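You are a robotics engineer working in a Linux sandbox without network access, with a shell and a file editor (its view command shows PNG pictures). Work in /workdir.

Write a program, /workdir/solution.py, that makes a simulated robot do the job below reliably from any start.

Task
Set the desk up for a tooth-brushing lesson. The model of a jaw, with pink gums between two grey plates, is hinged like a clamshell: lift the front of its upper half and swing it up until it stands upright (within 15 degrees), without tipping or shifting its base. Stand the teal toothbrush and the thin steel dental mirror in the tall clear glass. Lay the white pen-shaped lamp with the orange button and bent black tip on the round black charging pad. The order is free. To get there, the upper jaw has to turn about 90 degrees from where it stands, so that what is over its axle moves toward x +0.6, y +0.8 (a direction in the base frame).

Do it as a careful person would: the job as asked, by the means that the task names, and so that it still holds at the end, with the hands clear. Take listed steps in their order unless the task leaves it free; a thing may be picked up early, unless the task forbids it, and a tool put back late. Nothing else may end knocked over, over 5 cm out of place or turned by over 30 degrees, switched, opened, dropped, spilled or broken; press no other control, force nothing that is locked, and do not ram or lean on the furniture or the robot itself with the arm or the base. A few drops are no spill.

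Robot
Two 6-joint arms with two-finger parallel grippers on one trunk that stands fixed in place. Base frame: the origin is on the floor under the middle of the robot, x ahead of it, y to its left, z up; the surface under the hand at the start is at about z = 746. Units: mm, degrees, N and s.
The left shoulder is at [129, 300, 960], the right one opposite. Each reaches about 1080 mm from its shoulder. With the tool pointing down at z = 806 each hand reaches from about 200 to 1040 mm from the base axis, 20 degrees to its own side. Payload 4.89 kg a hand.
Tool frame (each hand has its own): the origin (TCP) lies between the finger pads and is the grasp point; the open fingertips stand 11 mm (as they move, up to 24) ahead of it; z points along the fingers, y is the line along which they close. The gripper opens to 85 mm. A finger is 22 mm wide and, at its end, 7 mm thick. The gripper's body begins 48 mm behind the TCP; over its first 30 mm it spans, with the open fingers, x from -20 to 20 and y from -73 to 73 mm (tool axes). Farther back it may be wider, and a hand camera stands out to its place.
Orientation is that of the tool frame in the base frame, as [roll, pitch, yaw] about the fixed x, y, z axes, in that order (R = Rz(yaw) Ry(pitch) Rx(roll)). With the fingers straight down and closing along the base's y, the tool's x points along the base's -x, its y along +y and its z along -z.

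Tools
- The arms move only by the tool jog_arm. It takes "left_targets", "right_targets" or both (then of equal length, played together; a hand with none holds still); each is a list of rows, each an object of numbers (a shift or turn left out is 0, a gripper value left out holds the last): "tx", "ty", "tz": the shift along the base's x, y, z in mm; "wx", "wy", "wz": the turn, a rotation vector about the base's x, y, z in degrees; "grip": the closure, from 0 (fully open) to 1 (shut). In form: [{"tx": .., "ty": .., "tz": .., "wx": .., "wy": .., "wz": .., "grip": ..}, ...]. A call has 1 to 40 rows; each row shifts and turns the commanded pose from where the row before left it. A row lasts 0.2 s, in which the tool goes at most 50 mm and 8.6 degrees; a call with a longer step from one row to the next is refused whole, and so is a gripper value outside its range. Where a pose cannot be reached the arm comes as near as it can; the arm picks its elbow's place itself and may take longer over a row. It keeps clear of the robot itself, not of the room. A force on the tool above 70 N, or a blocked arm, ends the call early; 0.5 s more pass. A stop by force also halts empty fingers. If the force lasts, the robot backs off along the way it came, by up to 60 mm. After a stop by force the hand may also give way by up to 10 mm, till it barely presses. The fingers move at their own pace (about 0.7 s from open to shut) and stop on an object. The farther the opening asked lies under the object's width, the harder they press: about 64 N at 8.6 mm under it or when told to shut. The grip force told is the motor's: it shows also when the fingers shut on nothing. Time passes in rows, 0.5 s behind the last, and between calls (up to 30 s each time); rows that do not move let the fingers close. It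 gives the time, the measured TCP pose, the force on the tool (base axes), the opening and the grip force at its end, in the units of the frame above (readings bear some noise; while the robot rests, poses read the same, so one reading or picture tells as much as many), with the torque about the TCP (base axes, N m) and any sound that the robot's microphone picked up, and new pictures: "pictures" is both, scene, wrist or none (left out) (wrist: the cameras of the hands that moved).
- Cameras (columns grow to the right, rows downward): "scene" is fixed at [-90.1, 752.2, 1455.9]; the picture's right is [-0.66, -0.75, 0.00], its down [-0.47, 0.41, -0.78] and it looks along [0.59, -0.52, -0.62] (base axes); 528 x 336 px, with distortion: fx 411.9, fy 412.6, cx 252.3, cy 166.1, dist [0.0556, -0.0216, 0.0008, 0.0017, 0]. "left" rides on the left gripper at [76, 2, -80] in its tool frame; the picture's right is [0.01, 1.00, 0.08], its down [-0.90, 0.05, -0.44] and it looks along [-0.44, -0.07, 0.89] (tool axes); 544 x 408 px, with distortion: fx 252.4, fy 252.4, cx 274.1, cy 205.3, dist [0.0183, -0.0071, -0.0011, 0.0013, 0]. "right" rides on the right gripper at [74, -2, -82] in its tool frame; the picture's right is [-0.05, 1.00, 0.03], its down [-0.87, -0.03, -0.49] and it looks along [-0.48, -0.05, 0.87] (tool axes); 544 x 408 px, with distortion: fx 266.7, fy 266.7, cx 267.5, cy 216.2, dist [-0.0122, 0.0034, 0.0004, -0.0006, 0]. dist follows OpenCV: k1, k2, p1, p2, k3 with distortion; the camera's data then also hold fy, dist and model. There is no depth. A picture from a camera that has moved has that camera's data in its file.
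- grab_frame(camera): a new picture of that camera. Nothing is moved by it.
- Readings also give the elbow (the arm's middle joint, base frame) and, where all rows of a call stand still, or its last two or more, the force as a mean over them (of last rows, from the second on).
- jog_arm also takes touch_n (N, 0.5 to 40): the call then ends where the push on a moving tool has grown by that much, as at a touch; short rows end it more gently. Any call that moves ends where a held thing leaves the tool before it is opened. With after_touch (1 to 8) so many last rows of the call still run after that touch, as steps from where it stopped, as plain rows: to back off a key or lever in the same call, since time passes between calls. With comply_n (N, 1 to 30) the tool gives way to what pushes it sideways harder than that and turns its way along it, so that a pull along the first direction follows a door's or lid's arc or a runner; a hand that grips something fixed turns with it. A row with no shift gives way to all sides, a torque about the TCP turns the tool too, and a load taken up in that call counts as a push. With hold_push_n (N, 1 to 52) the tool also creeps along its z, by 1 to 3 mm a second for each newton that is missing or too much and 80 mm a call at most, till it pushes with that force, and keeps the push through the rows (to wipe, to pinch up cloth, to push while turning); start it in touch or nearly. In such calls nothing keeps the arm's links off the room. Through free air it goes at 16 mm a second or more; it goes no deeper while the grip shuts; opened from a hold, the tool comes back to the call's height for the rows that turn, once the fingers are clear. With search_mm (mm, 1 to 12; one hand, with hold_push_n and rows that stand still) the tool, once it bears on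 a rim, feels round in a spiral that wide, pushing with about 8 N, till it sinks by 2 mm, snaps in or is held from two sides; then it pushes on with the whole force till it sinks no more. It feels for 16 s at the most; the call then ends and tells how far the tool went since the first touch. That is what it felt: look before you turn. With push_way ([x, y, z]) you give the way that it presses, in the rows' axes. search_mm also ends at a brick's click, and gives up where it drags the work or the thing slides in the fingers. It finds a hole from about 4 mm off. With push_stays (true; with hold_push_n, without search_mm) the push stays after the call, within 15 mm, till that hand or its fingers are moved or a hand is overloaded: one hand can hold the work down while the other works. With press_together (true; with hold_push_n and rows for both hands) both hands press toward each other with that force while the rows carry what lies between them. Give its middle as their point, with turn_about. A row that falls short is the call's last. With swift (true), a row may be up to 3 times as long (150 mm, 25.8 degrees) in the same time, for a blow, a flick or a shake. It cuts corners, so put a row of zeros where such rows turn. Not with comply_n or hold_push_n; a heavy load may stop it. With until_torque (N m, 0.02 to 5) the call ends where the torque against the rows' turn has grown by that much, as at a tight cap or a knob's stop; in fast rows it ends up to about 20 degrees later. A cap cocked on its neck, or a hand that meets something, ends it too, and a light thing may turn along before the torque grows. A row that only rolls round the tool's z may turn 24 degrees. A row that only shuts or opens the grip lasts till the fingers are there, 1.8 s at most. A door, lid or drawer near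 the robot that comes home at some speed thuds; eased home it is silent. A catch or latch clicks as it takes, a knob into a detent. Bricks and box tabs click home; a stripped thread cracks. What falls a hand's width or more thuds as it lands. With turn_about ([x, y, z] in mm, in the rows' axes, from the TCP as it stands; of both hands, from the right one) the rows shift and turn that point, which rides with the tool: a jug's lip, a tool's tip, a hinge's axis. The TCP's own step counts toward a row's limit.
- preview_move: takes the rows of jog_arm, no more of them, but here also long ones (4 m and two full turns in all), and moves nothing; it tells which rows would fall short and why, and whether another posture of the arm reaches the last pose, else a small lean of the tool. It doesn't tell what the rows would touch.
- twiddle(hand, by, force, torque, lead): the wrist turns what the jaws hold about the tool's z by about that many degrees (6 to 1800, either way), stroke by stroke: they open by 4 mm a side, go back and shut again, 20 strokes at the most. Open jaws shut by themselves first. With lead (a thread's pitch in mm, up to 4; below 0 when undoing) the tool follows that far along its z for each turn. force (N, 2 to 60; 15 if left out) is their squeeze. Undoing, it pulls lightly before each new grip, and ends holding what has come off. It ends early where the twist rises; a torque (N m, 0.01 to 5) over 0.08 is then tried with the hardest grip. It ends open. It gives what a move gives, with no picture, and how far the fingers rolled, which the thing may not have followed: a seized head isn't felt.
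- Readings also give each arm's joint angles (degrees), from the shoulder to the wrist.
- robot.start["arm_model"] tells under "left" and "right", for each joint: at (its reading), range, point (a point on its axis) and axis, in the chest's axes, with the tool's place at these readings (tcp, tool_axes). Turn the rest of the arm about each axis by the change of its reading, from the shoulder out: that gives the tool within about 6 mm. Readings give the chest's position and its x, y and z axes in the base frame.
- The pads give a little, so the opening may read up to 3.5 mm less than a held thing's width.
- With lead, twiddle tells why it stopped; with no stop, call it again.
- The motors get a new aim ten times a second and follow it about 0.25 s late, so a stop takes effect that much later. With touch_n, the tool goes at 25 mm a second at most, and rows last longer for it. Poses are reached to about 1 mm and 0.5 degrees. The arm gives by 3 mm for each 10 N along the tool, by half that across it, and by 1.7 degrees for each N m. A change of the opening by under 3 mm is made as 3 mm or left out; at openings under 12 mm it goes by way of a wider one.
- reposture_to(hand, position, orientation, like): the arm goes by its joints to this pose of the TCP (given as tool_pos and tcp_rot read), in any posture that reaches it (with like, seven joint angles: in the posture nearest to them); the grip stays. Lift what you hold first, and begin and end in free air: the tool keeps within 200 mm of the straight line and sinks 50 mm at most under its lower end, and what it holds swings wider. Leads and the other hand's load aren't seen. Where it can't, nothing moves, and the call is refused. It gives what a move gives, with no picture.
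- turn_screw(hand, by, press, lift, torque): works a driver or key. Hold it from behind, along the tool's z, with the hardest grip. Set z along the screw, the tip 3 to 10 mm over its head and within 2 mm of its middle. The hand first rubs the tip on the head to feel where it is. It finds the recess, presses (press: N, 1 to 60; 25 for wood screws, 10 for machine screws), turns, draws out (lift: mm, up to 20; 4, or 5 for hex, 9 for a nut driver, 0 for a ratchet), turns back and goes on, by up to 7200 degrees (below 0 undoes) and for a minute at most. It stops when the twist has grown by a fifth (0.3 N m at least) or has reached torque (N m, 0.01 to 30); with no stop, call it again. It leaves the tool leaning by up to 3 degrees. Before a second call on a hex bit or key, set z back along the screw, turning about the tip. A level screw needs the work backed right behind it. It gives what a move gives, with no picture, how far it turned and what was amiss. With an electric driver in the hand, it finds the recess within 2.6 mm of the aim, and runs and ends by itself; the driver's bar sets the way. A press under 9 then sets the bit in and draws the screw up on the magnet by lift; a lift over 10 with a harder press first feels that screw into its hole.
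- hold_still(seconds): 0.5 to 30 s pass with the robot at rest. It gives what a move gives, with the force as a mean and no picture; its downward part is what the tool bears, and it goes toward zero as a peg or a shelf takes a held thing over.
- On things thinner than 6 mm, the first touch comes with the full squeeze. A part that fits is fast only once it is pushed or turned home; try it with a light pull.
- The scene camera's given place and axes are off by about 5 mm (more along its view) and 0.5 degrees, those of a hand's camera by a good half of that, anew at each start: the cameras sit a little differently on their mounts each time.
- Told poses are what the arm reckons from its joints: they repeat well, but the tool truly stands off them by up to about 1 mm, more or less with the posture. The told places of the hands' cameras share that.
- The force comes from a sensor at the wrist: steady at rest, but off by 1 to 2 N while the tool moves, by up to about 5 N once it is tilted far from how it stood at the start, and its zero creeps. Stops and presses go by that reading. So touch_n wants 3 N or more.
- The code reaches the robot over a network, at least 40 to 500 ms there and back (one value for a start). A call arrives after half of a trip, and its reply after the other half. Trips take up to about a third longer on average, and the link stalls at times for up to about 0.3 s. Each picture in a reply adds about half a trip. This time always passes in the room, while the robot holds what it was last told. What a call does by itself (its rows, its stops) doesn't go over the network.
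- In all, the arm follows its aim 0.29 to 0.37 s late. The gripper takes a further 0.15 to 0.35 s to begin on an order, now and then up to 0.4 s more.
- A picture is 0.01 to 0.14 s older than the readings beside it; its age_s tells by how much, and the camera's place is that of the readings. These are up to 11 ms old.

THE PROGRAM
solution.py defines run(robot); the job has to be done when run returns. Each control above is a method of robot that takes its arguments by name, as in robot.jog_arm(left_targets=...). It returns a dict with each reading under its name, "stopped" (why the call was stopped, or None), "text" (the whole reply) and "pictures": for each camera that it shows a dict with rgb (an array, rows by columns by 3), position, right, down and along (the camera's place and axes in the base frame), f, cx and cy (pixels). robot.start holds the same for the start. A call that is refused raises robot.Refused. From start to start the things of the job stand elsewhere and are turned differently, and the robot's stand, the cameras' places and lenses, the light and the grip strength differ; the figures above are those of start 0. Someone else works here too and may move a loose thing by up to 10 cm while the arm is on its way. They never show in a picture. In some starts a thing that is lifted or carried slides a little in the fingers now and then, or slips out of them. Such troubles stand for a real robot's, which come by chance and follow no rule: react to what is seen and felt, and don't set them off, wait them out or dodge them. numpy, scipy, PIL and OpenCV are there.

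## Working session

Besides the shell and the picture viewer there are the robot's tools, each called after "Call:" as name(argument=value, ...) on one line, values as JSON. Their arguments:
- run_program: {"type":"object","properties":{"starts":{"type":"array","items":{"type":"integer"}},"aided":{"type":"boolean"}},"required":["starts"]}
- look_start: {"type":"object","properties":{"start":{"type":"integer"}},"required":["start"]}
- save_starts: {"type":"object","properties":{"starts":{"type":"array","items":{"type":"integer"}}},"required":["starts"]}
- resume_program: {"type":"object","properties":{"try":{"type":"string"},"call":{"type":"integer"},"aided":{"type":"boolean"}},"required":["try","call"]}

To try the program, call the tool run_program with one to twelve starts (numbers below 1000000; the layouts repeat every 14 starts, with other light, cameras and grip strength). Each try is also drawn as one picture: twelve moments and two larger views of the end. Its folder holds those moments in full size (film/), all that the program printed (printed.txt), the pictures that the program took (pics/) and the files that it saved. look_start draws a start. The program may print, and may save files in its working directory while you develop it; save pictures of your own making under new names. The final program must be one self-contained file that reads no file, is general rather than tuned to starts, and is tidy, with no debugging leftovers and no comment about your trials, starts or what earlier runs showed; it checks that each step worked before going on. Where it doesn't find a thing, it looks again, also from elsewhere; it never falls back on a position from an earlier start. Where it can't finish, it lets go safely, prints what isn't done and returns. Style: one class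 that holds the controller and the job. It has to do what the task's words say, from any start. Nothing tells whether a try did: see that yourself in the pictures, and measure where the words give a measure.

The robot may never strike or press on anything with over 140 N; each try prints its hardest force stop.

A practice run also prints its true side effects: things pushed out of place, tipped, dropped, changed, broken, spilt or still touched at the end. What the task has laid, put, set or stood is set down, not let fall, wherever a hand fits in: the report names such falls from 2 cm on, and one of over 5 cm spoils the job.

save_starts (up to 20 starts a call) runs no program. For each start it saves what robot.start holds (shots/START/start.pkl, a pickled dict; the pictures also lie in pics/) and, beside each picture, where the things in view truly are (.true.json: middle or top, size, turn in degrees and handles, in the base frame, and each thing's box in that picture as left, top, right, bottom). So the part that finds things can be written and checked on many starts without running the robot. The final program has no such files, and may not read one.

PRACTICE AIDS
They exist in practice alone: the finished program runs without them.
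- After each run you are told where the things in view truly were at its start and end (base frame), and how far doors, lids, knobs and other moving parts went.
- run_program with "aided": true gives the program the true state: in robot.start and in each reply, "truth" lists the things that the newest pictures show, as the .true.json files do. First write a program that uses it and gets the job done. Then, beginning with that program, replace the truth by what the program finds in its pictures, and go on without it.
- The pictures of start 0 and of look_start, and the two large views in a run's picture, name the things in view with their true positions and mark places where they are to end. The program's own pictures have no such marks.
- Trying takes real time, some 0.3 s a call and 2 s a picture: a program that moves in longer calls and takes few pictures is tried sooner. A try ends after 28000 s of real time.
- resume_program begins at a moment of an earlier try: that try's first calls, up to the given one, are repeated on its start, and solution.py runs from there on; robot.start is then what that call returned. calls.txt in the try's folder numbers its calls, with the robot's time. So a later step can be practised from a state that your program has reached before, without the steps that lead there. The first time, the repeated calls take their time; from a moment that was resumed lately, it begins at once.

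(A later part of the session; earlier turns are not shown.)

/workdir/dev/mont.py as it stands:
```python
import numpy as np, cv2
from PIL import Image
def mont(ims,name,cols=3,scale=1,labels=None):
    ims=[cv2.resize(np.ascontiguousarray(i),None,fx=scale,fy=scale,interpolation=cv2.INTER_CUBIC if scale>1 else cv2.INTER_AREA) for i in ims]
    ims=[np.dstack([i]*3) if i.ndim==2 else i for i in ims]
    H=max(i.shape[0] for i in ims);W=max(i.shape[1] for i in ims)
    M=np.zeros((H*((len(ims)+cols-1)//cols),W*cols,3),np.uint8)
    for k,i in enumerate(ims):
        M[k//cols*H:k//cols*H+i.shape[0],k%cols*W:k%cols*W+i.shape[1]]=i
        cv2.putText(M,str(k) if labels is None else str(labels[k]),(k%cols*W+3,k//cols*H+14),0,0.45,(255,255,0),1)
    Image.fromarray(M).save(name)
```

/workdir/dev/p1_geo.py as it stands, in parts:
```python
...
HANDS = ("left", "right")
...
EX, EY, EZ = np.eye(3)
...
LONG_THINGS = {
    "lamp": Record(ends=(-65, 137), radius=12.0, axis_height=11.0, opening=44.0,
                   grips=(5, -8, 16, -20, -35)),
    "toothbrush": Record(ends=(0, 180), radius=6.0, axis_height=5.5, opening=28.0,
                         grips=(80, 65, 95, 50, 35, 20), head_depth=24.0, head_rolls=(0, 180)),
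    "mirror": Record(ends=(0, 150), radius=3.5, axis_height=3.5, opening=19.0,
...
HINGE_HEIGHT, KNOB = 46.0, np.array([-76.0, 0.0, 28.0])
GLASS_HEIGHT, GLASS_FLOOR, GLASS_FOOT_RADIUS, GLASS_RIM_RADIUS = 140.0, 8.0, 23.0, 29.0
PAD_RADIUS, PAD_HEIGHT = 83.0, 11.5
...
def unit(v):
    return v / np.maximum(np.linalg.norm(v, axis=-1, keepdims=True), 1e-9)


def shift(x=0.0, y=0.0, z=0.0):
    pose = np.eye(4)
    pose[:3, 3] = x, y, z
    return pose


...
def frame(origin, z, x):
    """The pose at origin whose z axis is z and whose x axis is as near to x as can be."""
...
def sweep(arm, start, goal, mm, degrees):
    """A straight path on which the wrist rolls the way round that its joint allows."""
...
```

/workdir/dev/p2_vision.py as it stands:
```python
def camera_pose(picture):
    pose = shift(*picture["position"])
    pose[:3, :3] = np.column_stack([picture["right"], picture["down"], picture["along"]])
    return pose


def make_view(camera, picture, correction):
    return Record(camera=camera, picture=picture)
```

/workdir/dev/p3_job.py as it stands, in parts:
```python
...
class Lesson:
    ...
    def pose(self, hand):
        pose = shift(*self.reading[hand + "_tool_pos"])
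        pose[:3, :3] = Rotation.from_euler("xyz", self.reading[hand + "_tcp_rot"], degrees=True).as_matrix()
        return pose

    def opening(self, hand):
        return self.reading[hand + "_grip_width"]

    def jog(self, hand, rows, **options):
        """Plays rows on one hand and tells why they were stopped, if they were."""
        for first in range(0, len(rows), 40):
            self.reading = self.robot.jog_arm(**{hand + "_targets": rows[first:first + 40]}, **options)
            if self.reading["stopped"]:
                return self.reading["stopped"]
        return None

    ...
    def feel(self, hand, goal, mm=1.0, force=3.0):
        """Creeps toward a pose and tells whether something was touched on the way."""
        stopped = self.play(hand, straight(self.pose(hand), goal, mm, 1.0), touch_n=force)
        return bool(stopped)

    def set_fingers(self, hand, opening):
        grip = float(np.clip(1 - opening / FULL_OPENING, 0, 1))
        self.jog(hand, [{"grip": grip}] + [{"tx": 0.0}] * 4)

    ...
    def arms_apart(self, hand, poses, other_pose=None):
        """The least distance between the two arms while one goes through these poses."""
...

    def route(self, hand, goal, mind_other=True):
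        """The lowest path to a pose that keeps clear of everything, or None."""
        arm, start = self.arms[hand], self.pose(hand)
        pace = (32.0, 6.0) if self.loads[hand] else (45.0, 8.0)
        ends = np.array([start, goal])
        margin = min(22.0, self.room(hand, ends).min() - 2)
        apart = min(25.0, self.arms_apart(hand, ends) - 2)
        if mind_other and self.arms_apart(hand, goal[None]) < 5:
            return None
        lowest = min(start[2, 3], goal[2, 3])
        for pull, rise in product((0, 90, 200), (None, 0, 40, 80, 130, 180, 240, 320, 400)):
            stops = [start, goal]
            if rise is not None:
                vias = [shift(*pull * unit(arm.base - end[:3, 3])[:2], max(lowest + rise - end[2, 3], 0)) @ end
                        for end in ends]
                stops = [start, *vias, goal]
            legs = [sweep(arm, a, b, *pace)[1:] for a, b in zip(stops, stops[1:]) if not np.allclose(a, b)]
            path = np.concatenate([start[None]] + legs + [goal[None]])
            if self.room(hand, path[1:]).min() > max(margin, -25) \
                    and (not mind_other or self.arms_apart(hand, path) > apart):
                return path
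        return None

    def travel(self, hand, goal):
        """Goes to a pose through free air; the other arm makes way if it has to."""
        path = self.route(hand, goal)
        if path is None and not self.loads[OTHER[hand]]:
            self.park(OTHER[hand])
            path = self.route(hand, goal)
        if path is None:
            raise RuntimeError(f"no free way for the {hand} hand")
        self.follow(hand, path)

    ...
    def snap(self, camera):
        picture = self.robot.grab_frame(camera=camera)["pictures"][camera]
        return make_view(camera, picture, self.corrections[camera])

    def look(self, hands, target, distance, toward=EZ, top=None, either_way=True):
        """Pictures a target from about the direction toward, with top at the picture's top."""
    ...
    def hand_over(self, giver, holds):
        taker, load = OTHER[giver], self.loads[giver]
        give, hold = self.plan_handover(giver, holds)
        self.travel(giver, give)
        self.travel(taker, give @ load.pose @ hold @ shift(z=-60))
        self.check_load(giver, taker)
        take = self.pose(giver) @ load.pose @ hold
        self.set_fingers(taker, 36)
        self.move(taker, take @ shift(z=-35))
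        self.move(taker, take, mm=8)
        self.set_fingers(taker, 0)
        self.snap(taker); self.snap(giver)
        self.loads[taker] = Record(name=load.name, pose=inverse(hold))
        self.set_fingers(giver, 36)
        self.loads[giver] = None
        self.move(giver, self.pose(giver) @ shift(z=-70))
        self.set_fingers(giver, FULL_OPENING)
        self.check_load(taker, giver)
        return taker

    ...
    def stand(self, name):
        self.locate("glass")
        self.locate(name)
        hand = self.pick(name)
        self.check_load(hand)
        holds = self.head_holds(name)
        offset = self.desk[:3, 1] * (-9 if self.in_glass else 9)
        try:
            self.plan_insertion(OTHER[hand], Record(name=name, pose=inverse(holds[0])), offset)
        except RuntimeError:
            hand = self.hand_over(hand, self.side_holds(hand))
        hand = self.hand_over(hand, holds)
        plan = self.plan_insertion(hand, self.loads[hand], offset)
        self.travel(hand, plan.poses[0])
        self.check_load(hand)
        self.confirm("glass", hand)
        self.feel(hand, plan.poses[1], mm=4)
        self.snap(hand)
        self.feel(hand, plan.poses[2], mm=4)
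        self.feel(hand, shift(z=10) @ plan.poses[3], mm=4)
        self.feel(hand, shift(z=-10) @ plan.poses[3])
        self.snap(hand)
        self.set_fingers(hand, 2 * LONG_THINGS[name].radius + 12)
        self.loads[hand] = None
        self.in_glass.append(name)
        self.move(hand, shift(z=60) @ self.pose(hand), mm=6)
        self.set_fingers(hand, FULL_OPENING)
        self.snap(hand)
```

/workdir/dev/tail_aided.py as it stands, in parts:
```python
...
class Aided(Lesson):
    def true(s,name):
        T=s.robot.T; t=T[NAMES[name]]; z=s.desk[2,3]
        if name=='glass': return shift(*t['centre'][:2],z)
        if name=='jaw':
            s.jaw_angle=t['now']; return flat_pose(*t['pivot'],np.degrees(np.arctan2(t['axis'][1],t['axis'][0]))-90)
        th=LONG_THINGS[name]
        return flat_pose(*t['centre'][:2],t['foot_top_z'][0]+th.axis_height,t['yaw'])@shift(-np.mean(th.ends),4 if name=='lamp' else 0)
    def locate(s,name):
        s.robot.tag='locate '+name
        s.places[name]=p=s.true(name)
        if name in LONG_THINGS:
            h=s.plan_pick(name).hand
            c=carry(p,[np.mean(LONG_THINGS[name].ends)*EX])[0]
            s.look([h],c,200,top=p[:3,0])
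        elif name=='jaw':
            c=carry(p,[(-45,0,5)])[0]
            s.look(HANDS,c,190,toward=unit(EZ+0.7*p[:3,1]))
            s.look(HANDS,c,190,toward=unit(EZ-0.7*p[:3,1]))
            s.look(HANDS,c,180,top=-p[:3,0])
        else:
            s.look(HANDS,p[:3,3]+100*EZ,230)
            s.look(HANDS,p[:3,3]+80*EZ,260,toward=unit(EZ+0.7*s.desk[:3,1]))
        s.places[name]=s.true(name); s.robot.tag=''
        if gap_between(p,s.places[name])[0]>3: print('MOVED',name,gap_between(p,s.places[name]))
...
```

```bash
cd /workdir; cut -c1-150 runs/003_start0/printed.txt | head -52; cd dev; python3 -c "
import pickle
from mont import mont
L=pickle.load(open('../runs/003_start0/log.pkl','rb'))
print([(i,l['tag'],l['cam'][0]) for i,l in enumerate(L)])
I=[i for i,l in enumerate(L) if i>=20][:12]
mont([L[i]['pic']['rgb'] for i in I],'a.png',labels=[f'{i} '+L[i]['tag'] for i in I])
"
```

```text
STEP lay_lamp 30.7 cpu 0.9
  [18] t=41.2 right grip=0.48 w=44.4 gf=0.0 pos=[579.7, 70.6, 816.5] F=[-0.7, 0.1, 0.5]  
  [20] t=45.1 right grip=-1.00 w=44.4 gf=0.1 pos=[580.1, 70.3, 775.2] F=[-0.6, -0.4, 0.8]  
  [21] t=47.9 right grip=-1.00 w=44.4 gf=0.0 pos=[580.1, 70.3, 768.1] F=[-0.6, -0.1, 0.7] stopped in row 10 (right hand): the force on the tool change
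  [23] t=51.9 right grip=1.00 w=24.1 gf=64.0 pos=[580.3, 70.9, 770.1] F=[0.9, 0.5, 3.4]  
load lamp right centre err in tool [-0.6  4.4  0.2] tilt 0 exp 0 True
load lamp right centre err in tool [-0.   4.7 -0.1] tilt 0 exp 0 True
  [31] t=64.9 right grip=-1.00 w=24.1 gf=63.5 pos=[528.9, -107.6, 781.3] F=[0.5, 0.0, 0.7] stopped in row 8 (right hand): the force on the tool change
  [32] t=67.2 right grip=0.48 w=44.0 gf=0.1 pos=[528.8, -107.6, 781.3] F=[0.1, 0.4, 0.2]  
  [34] t=71.8 right grip=0.00 w=85.1 gf=0.1 pos=[528.9, -107.8, 840.9] F=[0.2, -0.5, 0.0]  
STEP open_jaw 71.8 cpu 1.8
  [45] t=97.2 left grip=0.58 w=36.6 gf=0.1 pos=[421.2, 148.4, 864.5] F=[-2.1, 0.0, 1.4]  
  [48] t=103.5 left grip=0.85 w=20.7 gf=44.0 pos=[439.8, 170.1, 830.0] F=[-2.5, -0.5, 3.8]  
  [50] t=114.5 left grip=0.58 w=36.3 gf=0.0 pos=[514.3, 266.6, 878.2] F=[2.3, 0.0, -2.1]  
  [53] t=120.7 left grip=0.00 w=85.1 gf=0.2 pos=[533.7, 293.7, 905.5] F=[2.2, -0.3, -2.5]  
STEP <lambda> 120.7 cpu 2.5
  [62] t=138.9 left grip=0.78 w=18.9 gf=0.0 pos=[434.8, 553.0, 820.0] F=[0.3, -0.2, 0.3]  
  [64] t=142.9 left grip=-1.00 w=18.9 gf=0.0 pos=[434.9, 553.2, 778.9] F=[0.3, -0.1, 0.1]  
  [65] t=145.3 left grip=-1.00 w=18.9 gf=0.1 pos=[435.2, 553.4, 773.7] F=[0.1, 0.0, 0.5] stopped in row 8 (left hand): the force on the tool changed b
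  [67] t=149.3 left grip=1.00 w=6.7 gf=63.5 pos=[435.1, 553.4, 774.7] F=[0.2, -0.1, -0.1]  
load mirror left centre err in tool [-0.5  0.2  0.6] tilt 0 exp 0 True
load mirror left centre err in tool [-0.6  0.5  0.8] tilt 45 exp 45 True
  [74] t=169.3 right grip=0.58 w=35.9 gf=0.0 pos=[495.7, 417.3, 973.5] F=[-0.6, -1.9, -0.2]  
  [77] t=175.7 right grip=1.00 w=4.8 gf=60.0 pos=[478.0, 455.5, 931.0] F=[-0.7, -2.2, 0.3]  
  [80] t=179.2 left grip=0.58 w=35.9 gf=0.3 pos=[441.7, 529.5, 879.6] F=[-1.5, 1.3, -0.5]  
  [82] t=184.1 left grip=0.00 w=85.1 gf=0.1 pos=[420.5, 574.4, 928.9] F=[-1.3, 1.0, -0.4]  
load mirror right centre err in tool [ 0.7 -2.9  0.6] tilt 49 exp 45 True
load mirror right centre err in tool [ 0.4 -2.2  0.6] tilt 93 exp 90 True
  [88] t=193.4 right grip=-1.00 w=4.4 gf=59.8 pos=[638.6, 183.1, 1018.2] F=[-0.7, 0.2, 0.7]  
  [90] t=197.7 right grip=-1.00 w=4.4 gf=59.6 pos=[638.6, 183.1, 969.5] F=[-0.4, -0.1, 0.5]  
  [91] t=201.7 right grip=-1.00 w=4.4 gf=59.3 pos=[638.2, 182.4, 915.7] F=[-0.8, 0.3, 0.8]  
  [92] t=204.6 right grip=-1.00 w=4.4 gf=59.2 pos=[638.6, 182.8, 908.5] F=[-0.1, -0.1, 0.9] stopped in row 11 (right hand): the force on the tool chan
  [94] t=207.3 right grip=0.78 w=18.9 gf=0.1 pos=[638.7, 182.7, 909.0] F=[-0.1, -0.2, 2.2]  
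  [97] t=214.6 right grip=0.00 w=85.1 gf=0.0 pos=[638.7, 183.4, 969.1] F=[-0.1, -0.4, 0.2]  
STEP <lambda> 214.6 cpu 3.7
  [107] t=234.0 left grip=0.67 w=28.5 gf=0.0 pos=[415.1, 379.9, 816.3] F=[0.7, 0.2, 0.3]  
  [109] t=238.2 left grip=-1.00 w=28.5 gf=0.0 pos=[414.9, 381.1, 774.6] F=[0.5, 0.2, 0.5]  
  [110] t=240.6 left grip=-1.00 w=28.5 gf=0.0 pos=[414.9, 381.1, 769.1] F=[0.4, -0.3, 0.7] stopped in row 8 (left hand): the force on the tool changed
  [112] t=244.6 left grip=1.00 w=11.8 gf=64.1 pos=[415.1, 381.1, 770.5] F=[0.2, 0.4, 0.2]  
load toothbrush left centre err in tool [-0.2  0.7 -1.8] tilt 0 exp 0 True
load toothbrush left centre err in tool [ 0.5  0.7 -1.5] tilt 45 exp 45 True
  [120] t=260.8 right grip=0.58 w=36.3 gf=0.1 pos=[528.1, 266.7, 981.7] F=[0.1, -1.7, 0.1]  
  [123] t=267.2 right grip=1.00 w=11.8 gf=63.2 pos=[528.2, 310.1, 940.8] F=[-1.4, -1.9, -0.1]  
  [126] t=270.5 left grip=0.58 w=36.3 gf=0.0 pos=[527.4, 393.7, 883.0] F=[0.0, 0.7, -1.6]  
  [128] t=275.4 left grip=0.00 w=85.1 gf=0.0 pos=[526.8, 443.2, 932.3] F=[0.5, 0.7, -1.4]  
load toothbrush right centre err in tool [ 0.9  0.3 -0.4] tilt 45 exp 45 True
load toothbrush right centre err in tool [ 1.9 -0.4 -0.6] tilt 90 exp 90 True
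  [134] t=285.2 right grip=-1.00 w=11.8 gf=63.6 pos=[640.1, 165.1, 1045.5] F=[0.3, -0.6, 0.6]  
  [136] t=289.5 right grip=-1.00 w=11.8 gf=63.8 pos=[640.2, 165.3, 995.8] F=[-0.1, -0.1, 0.8]  
  [137] t=293.4 right grip=-1.00 w=11.8 gf=64.2 pos=[640.3, 165.4, 944.3] F=[-0.3, 0.0, 0.3]  
  [138] t=297.0 right grip=-1.00 w=11.8 gf=63.6 pos=[640.2, 165.7, 934.6] F=[-0.2, 0.2, 0.2] stopped in row 13 (right hand): the force on the tool cha
  [140] t=299.8 right grip=0.72 w=23.7 gf=0.1 pos=[640.3, 165.7, 934.6] F=[0.3, -0.4, 0.4]  
[(0, 'start', 's'), (1, 'start', 'l'), (2, 'start', 'r'), (3, 'survey', 'l'), (4, 'survey', 'l'), (5, 'survey', 'l'), (6, 'survey', 'r'), (7, 'survey', 'r'), (8, 'survey', 'r'), (9, 'locate lamp', 'r'), (10, 'confirm lamp', 'r'), (11, 'load lamp', 'r'), (12, 'load lamp', 'r'), (13, 'locate jaw', 'l'), (14, 'locate jaw', 'r'), (15, 'locate jaw', 'r'), (16, 'confirm jaw', 'l'), (17, 'locate glass', 'l'), (18, 'locate glass', 'l'), (19, 'locate mirror', 'l'), (20, 'confirm mirror', 'l'), (21, 'load mirror', 'l'), (22, 'load mirror', 'l'), (23, 'load mirror', 'r'), (24, 'hand_over', 'r'), (25, 'hand_over', 'l'), (26, 'load mirror', 'r'), (27, 'load mirror', 'l'), (28, 'load mirror', 'r'), (29, 'confirm glass', 'r'), (30, 'stand', 'r'), (31, 'stand', 'r'), (32, 'stand', 'r'), (33, 'locate glass', 'r'), (34, 'locate glass', 'l'), (35, 'locate toothbrush', 'l'), (36, 'confirm toothbrush', 'l'), (37, 'load toothbrush', 'l'), (38, 'load toothbrush', 'l'), (39, 'load toothbrush', 'r'), (40, 'hand_over', 'r'), (41, 'hand_over', 'l'), (42, 'load toothbrush', 'r'), (43, 'load toothbrush', 'l'), (44, 'load toothbrush', 'r'), (45, 'confirm glass', 'r'), (46, 'stand', 'r'), (47, 'stand', 'r'), (48, 'stand', 'r'), (49, 'final', 'r'), (50, 'final', 'r'), (51, 'final',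 'r')]
```

View /workdir/runs/003_start0/film.png

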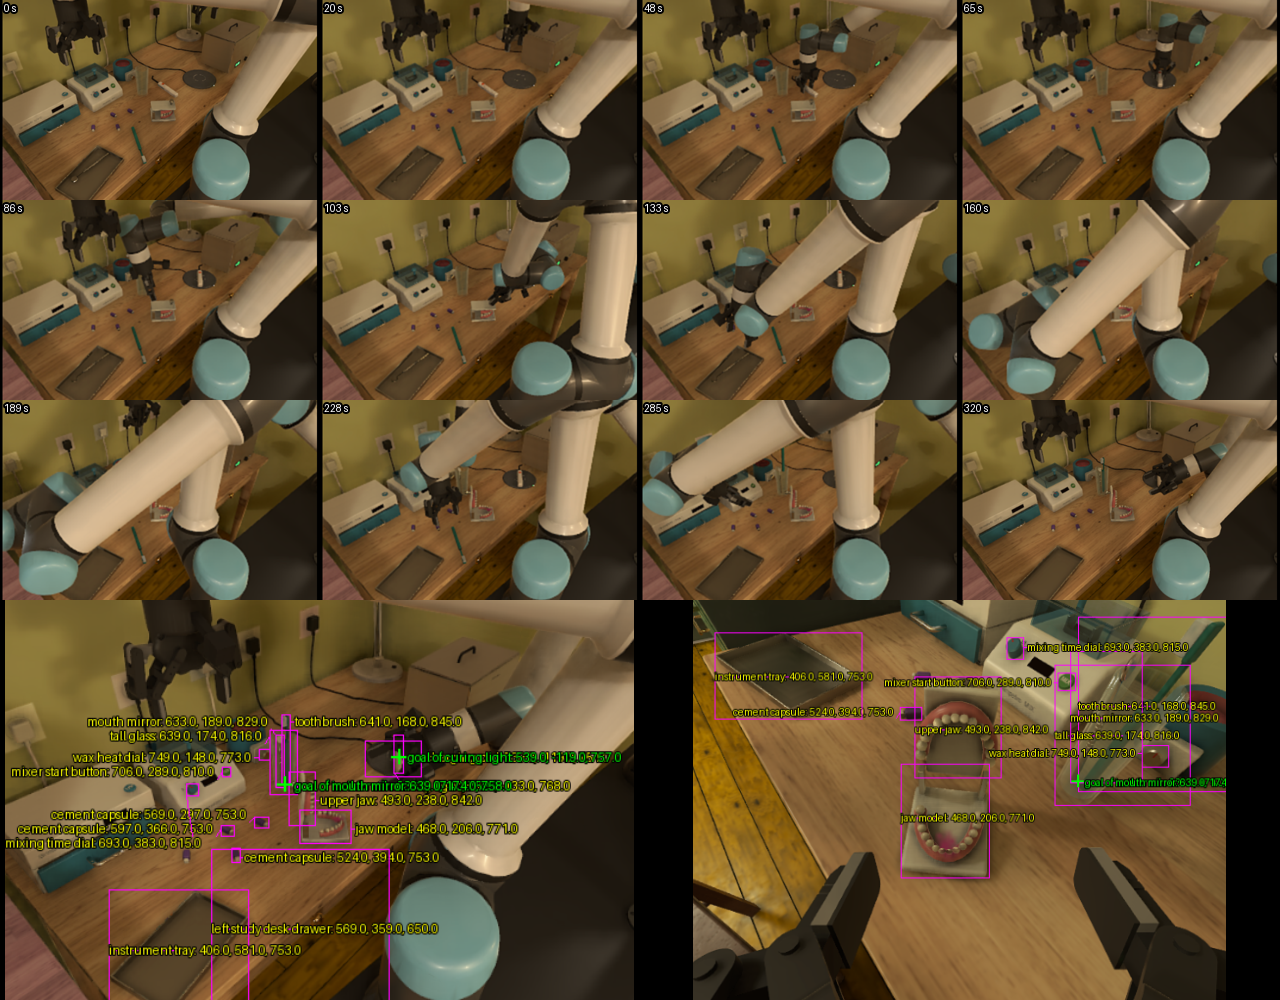

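View /workdir/dev/a.png

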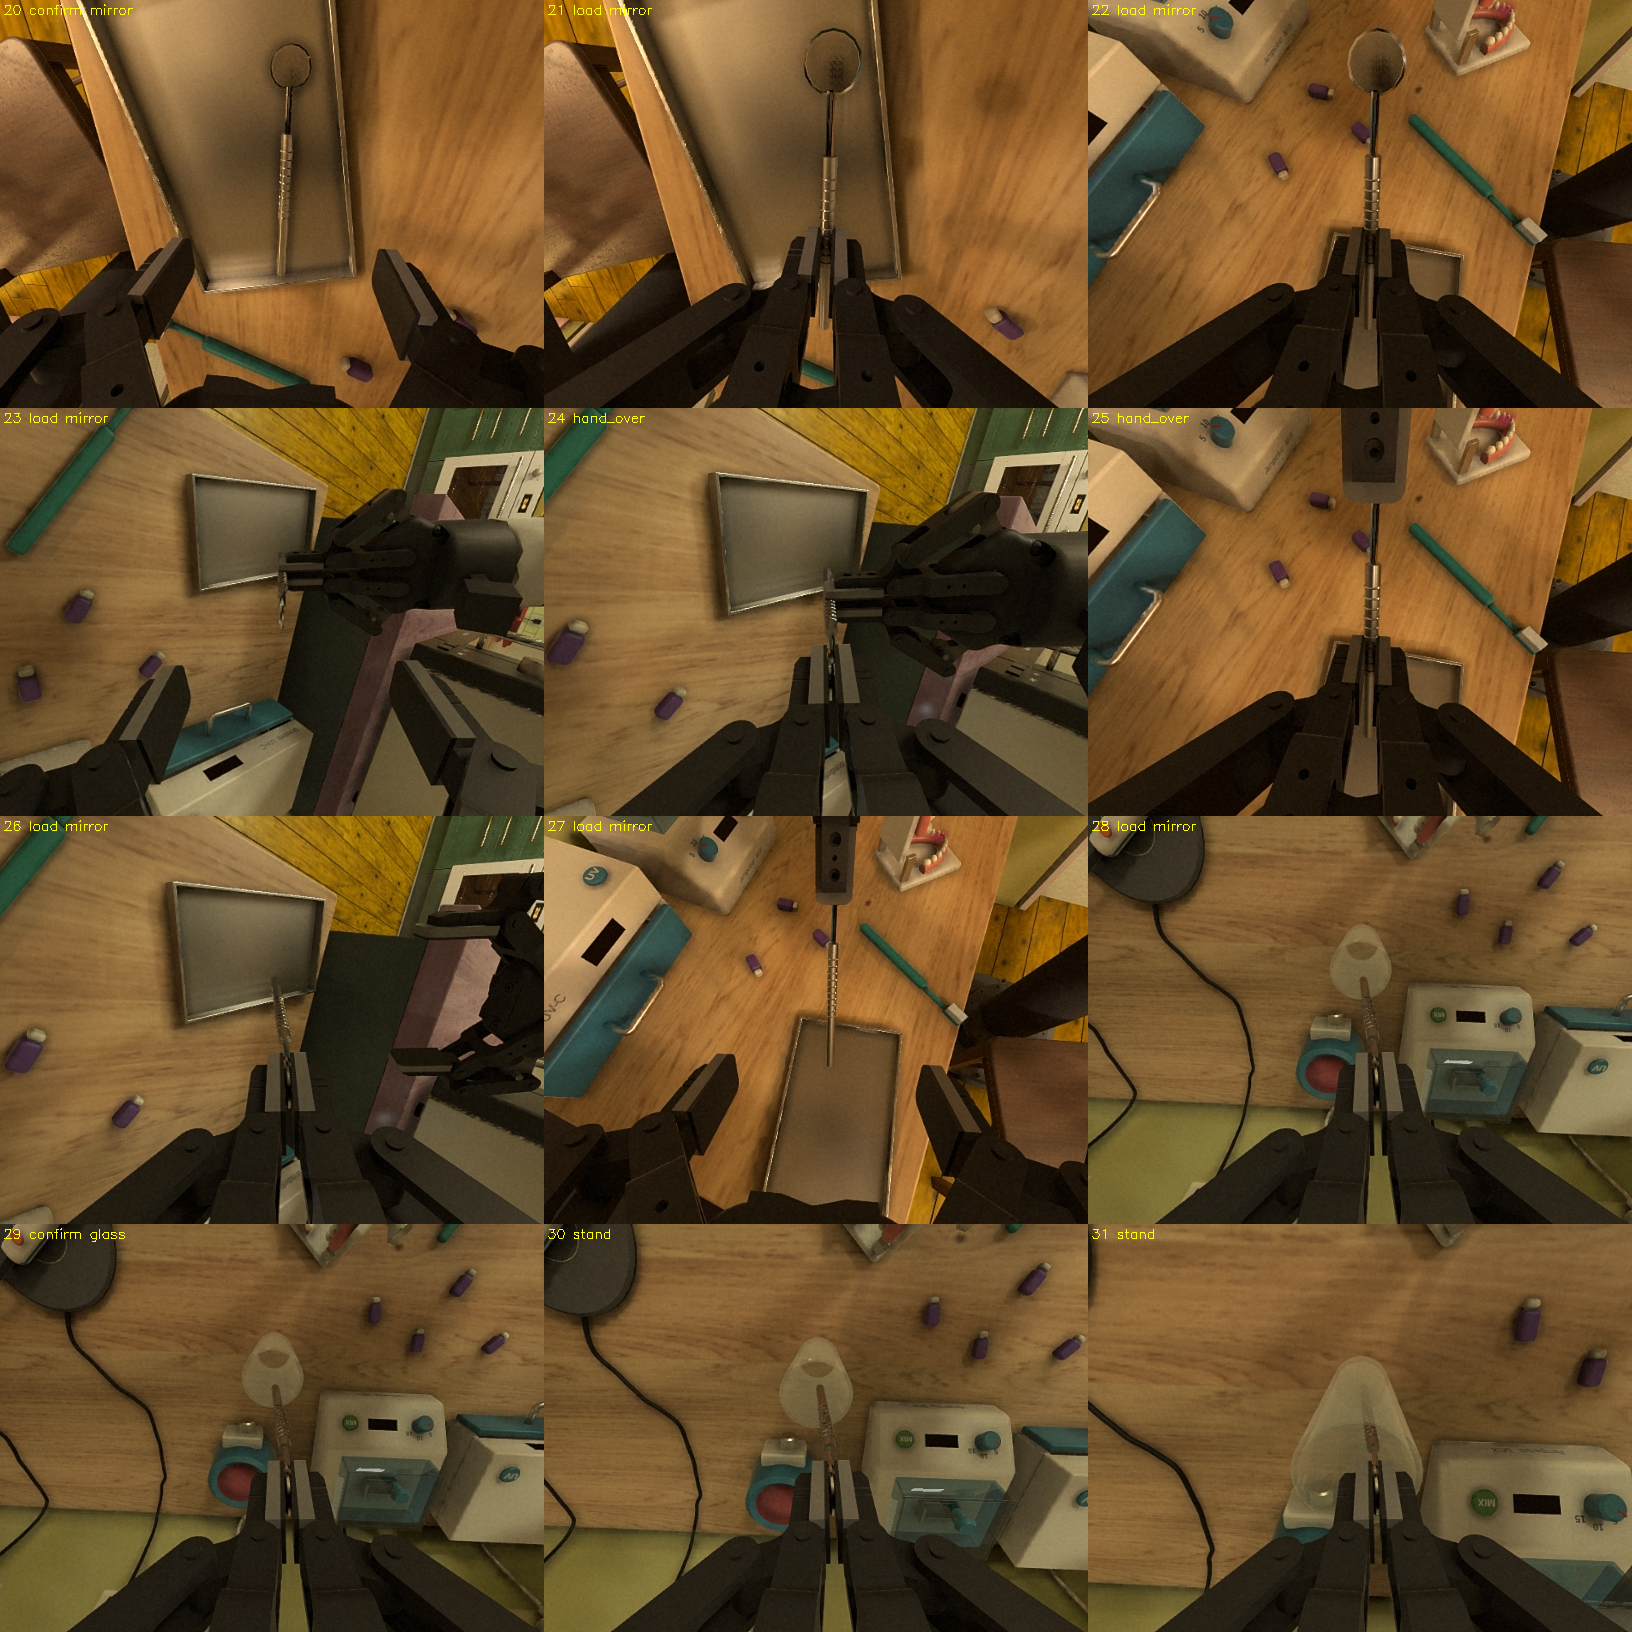

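```bash
cd /workdir/dev; sed -n '14,36p' ../runs/003_start0/calls.txt | cut -c1-120; python3 - <<'E'
s=open('p3_job.py').read()
a=s.index('    def route('); b=s.index('    def travel(')
s=s[:a]+'''    def route(self, hand, goal):
        """A short path to a pose that keeps well clear of everything, or None."""
        arm, start = self.arms[hand], self.pose(hand)
        pace = (36.0, 6.5) if self.loads[hand] else (48.0, 8.3)
        ends = np.array([start, goal])
        if self.arms_apart(hand, goal[None]) < 5:
            return None
        margin = np.clip(self.room(hand, ends).min() - 2, -25, 15)
        apart = min(25.0, self.arms_apart(hand, ends) - 2)
        lowest = min(start[2, 3], goal[2, 3])
        for pull, erect in ((0, False), (100, False), (-80, False), (0, True), (150, True)):
            ways = []
            for rise in (None, 0, 45, 90, 140, 200, 280, 380):
                stops = [start, goal]
                for end in ends if rise is not None else ():
                    via = shift(*pull * unit(arm.base - end[:3, 3])[:2], max(lowest + rise - end[2, 3], 0)) @ end
                    stops.insert(-1, frame(via[:3, 3], -EZ, arm.base - via[:3, 3]) if erect else via)
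                legs = [sweep(arm, a, b, *pace)[1:] for a, b in zip(stops, stops[1:])
                        if b is goal or not np.allclose(a, b)]
                path = np.concatenate([start[None]] + legs)
                room = self.room(hand, path[1:])
                if room.min() > margin:
                    ways.append((np.sum(1 + (np.maximum(50 - room, 0) / 15) ** 2), path))
            for _, path in sorted(ways, key=lambda way: way[0]):
                if self.arms_apart(hand, path) > apart:
                    return path
        return None

'''+s[b:]
s=s.replace('''        self.jog(hand, [{"grip": grip}] + [{"tx": 0.0}] * 4)''','''        self.jog(hand, [{"grip": grip}, {"tx": 0.0}])''')
s=s.replace("self.set_fingers(hand, 2 * LONG_THINGS[name].radius + 12)","self.set_fingers(hand, self.opening(hand) + 8.5)")
s=s.replace("(-9 if self.in_glass else 9)","(-9 if self.in_glass else 3)")
s=s.replace("        self.snap(taker); self.snap(giver)\n","")
s=s.replace("""        self.feel(hand, plan.poses[1], mm=4)
        self.snap(hand)
""","""        self.feel(hand, plan.poses[1], mm=4)
""").replace("""        self.snap(hand)
        self.set_fingers(hand, self""","""        self.set_fingers(hand, self""")
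open('p3_job.py','w').write(s)
s=open('tail_aided.py').read()
s=s.replace("4 if name=='lamp' else 0","3.5 if name=='lamp' else 0")
s=s.replace("""        else:
            s.look(HANDS,p[:3,3]+100*EZ,230)
""","""        elif not s.in_glass:
            s.look(HANDS,p[:3,3]+100*EZ,230)
""")
open('tail_aided.py','w').write(s)
s=open('p1_geo.py').read().replace("140.0, 8.0, 23.0","140.0, 9.5, 23.0"); open('p1_geo.py','w').write(s)
E
cat p1_geo.py p2_vision.py p3_job.py tail_aided.py > ../solution.py
```

```text
14 35.4 s jog_arm
15 35.7 s grab_frame
16 38.1 s jog_arm
17 38.4 s grab_frame
18 41.2 s jog_arm
19 42.7 s jog_arm
20 45.1 s jog_arm
21 47.9 s jog_arm
22 49.3 s jog_arm
23 51.9 s jog_arm
24 54.1 s jog_arm
25 55.4 s jog_arm
26 55.7 s grab_frame
27 58.9 s jog_arm
28 59.2 s grab_frame
29 60.9 s jog_arm
30 62.3 s jog_arm
31 64.9 s jog_arm
32 67.2 s jog_arm
33 69.2 s jog_arm
34 71.8 s jog_arm
35 74.9 s jog_arm
36 75.2 s grab_frame
```

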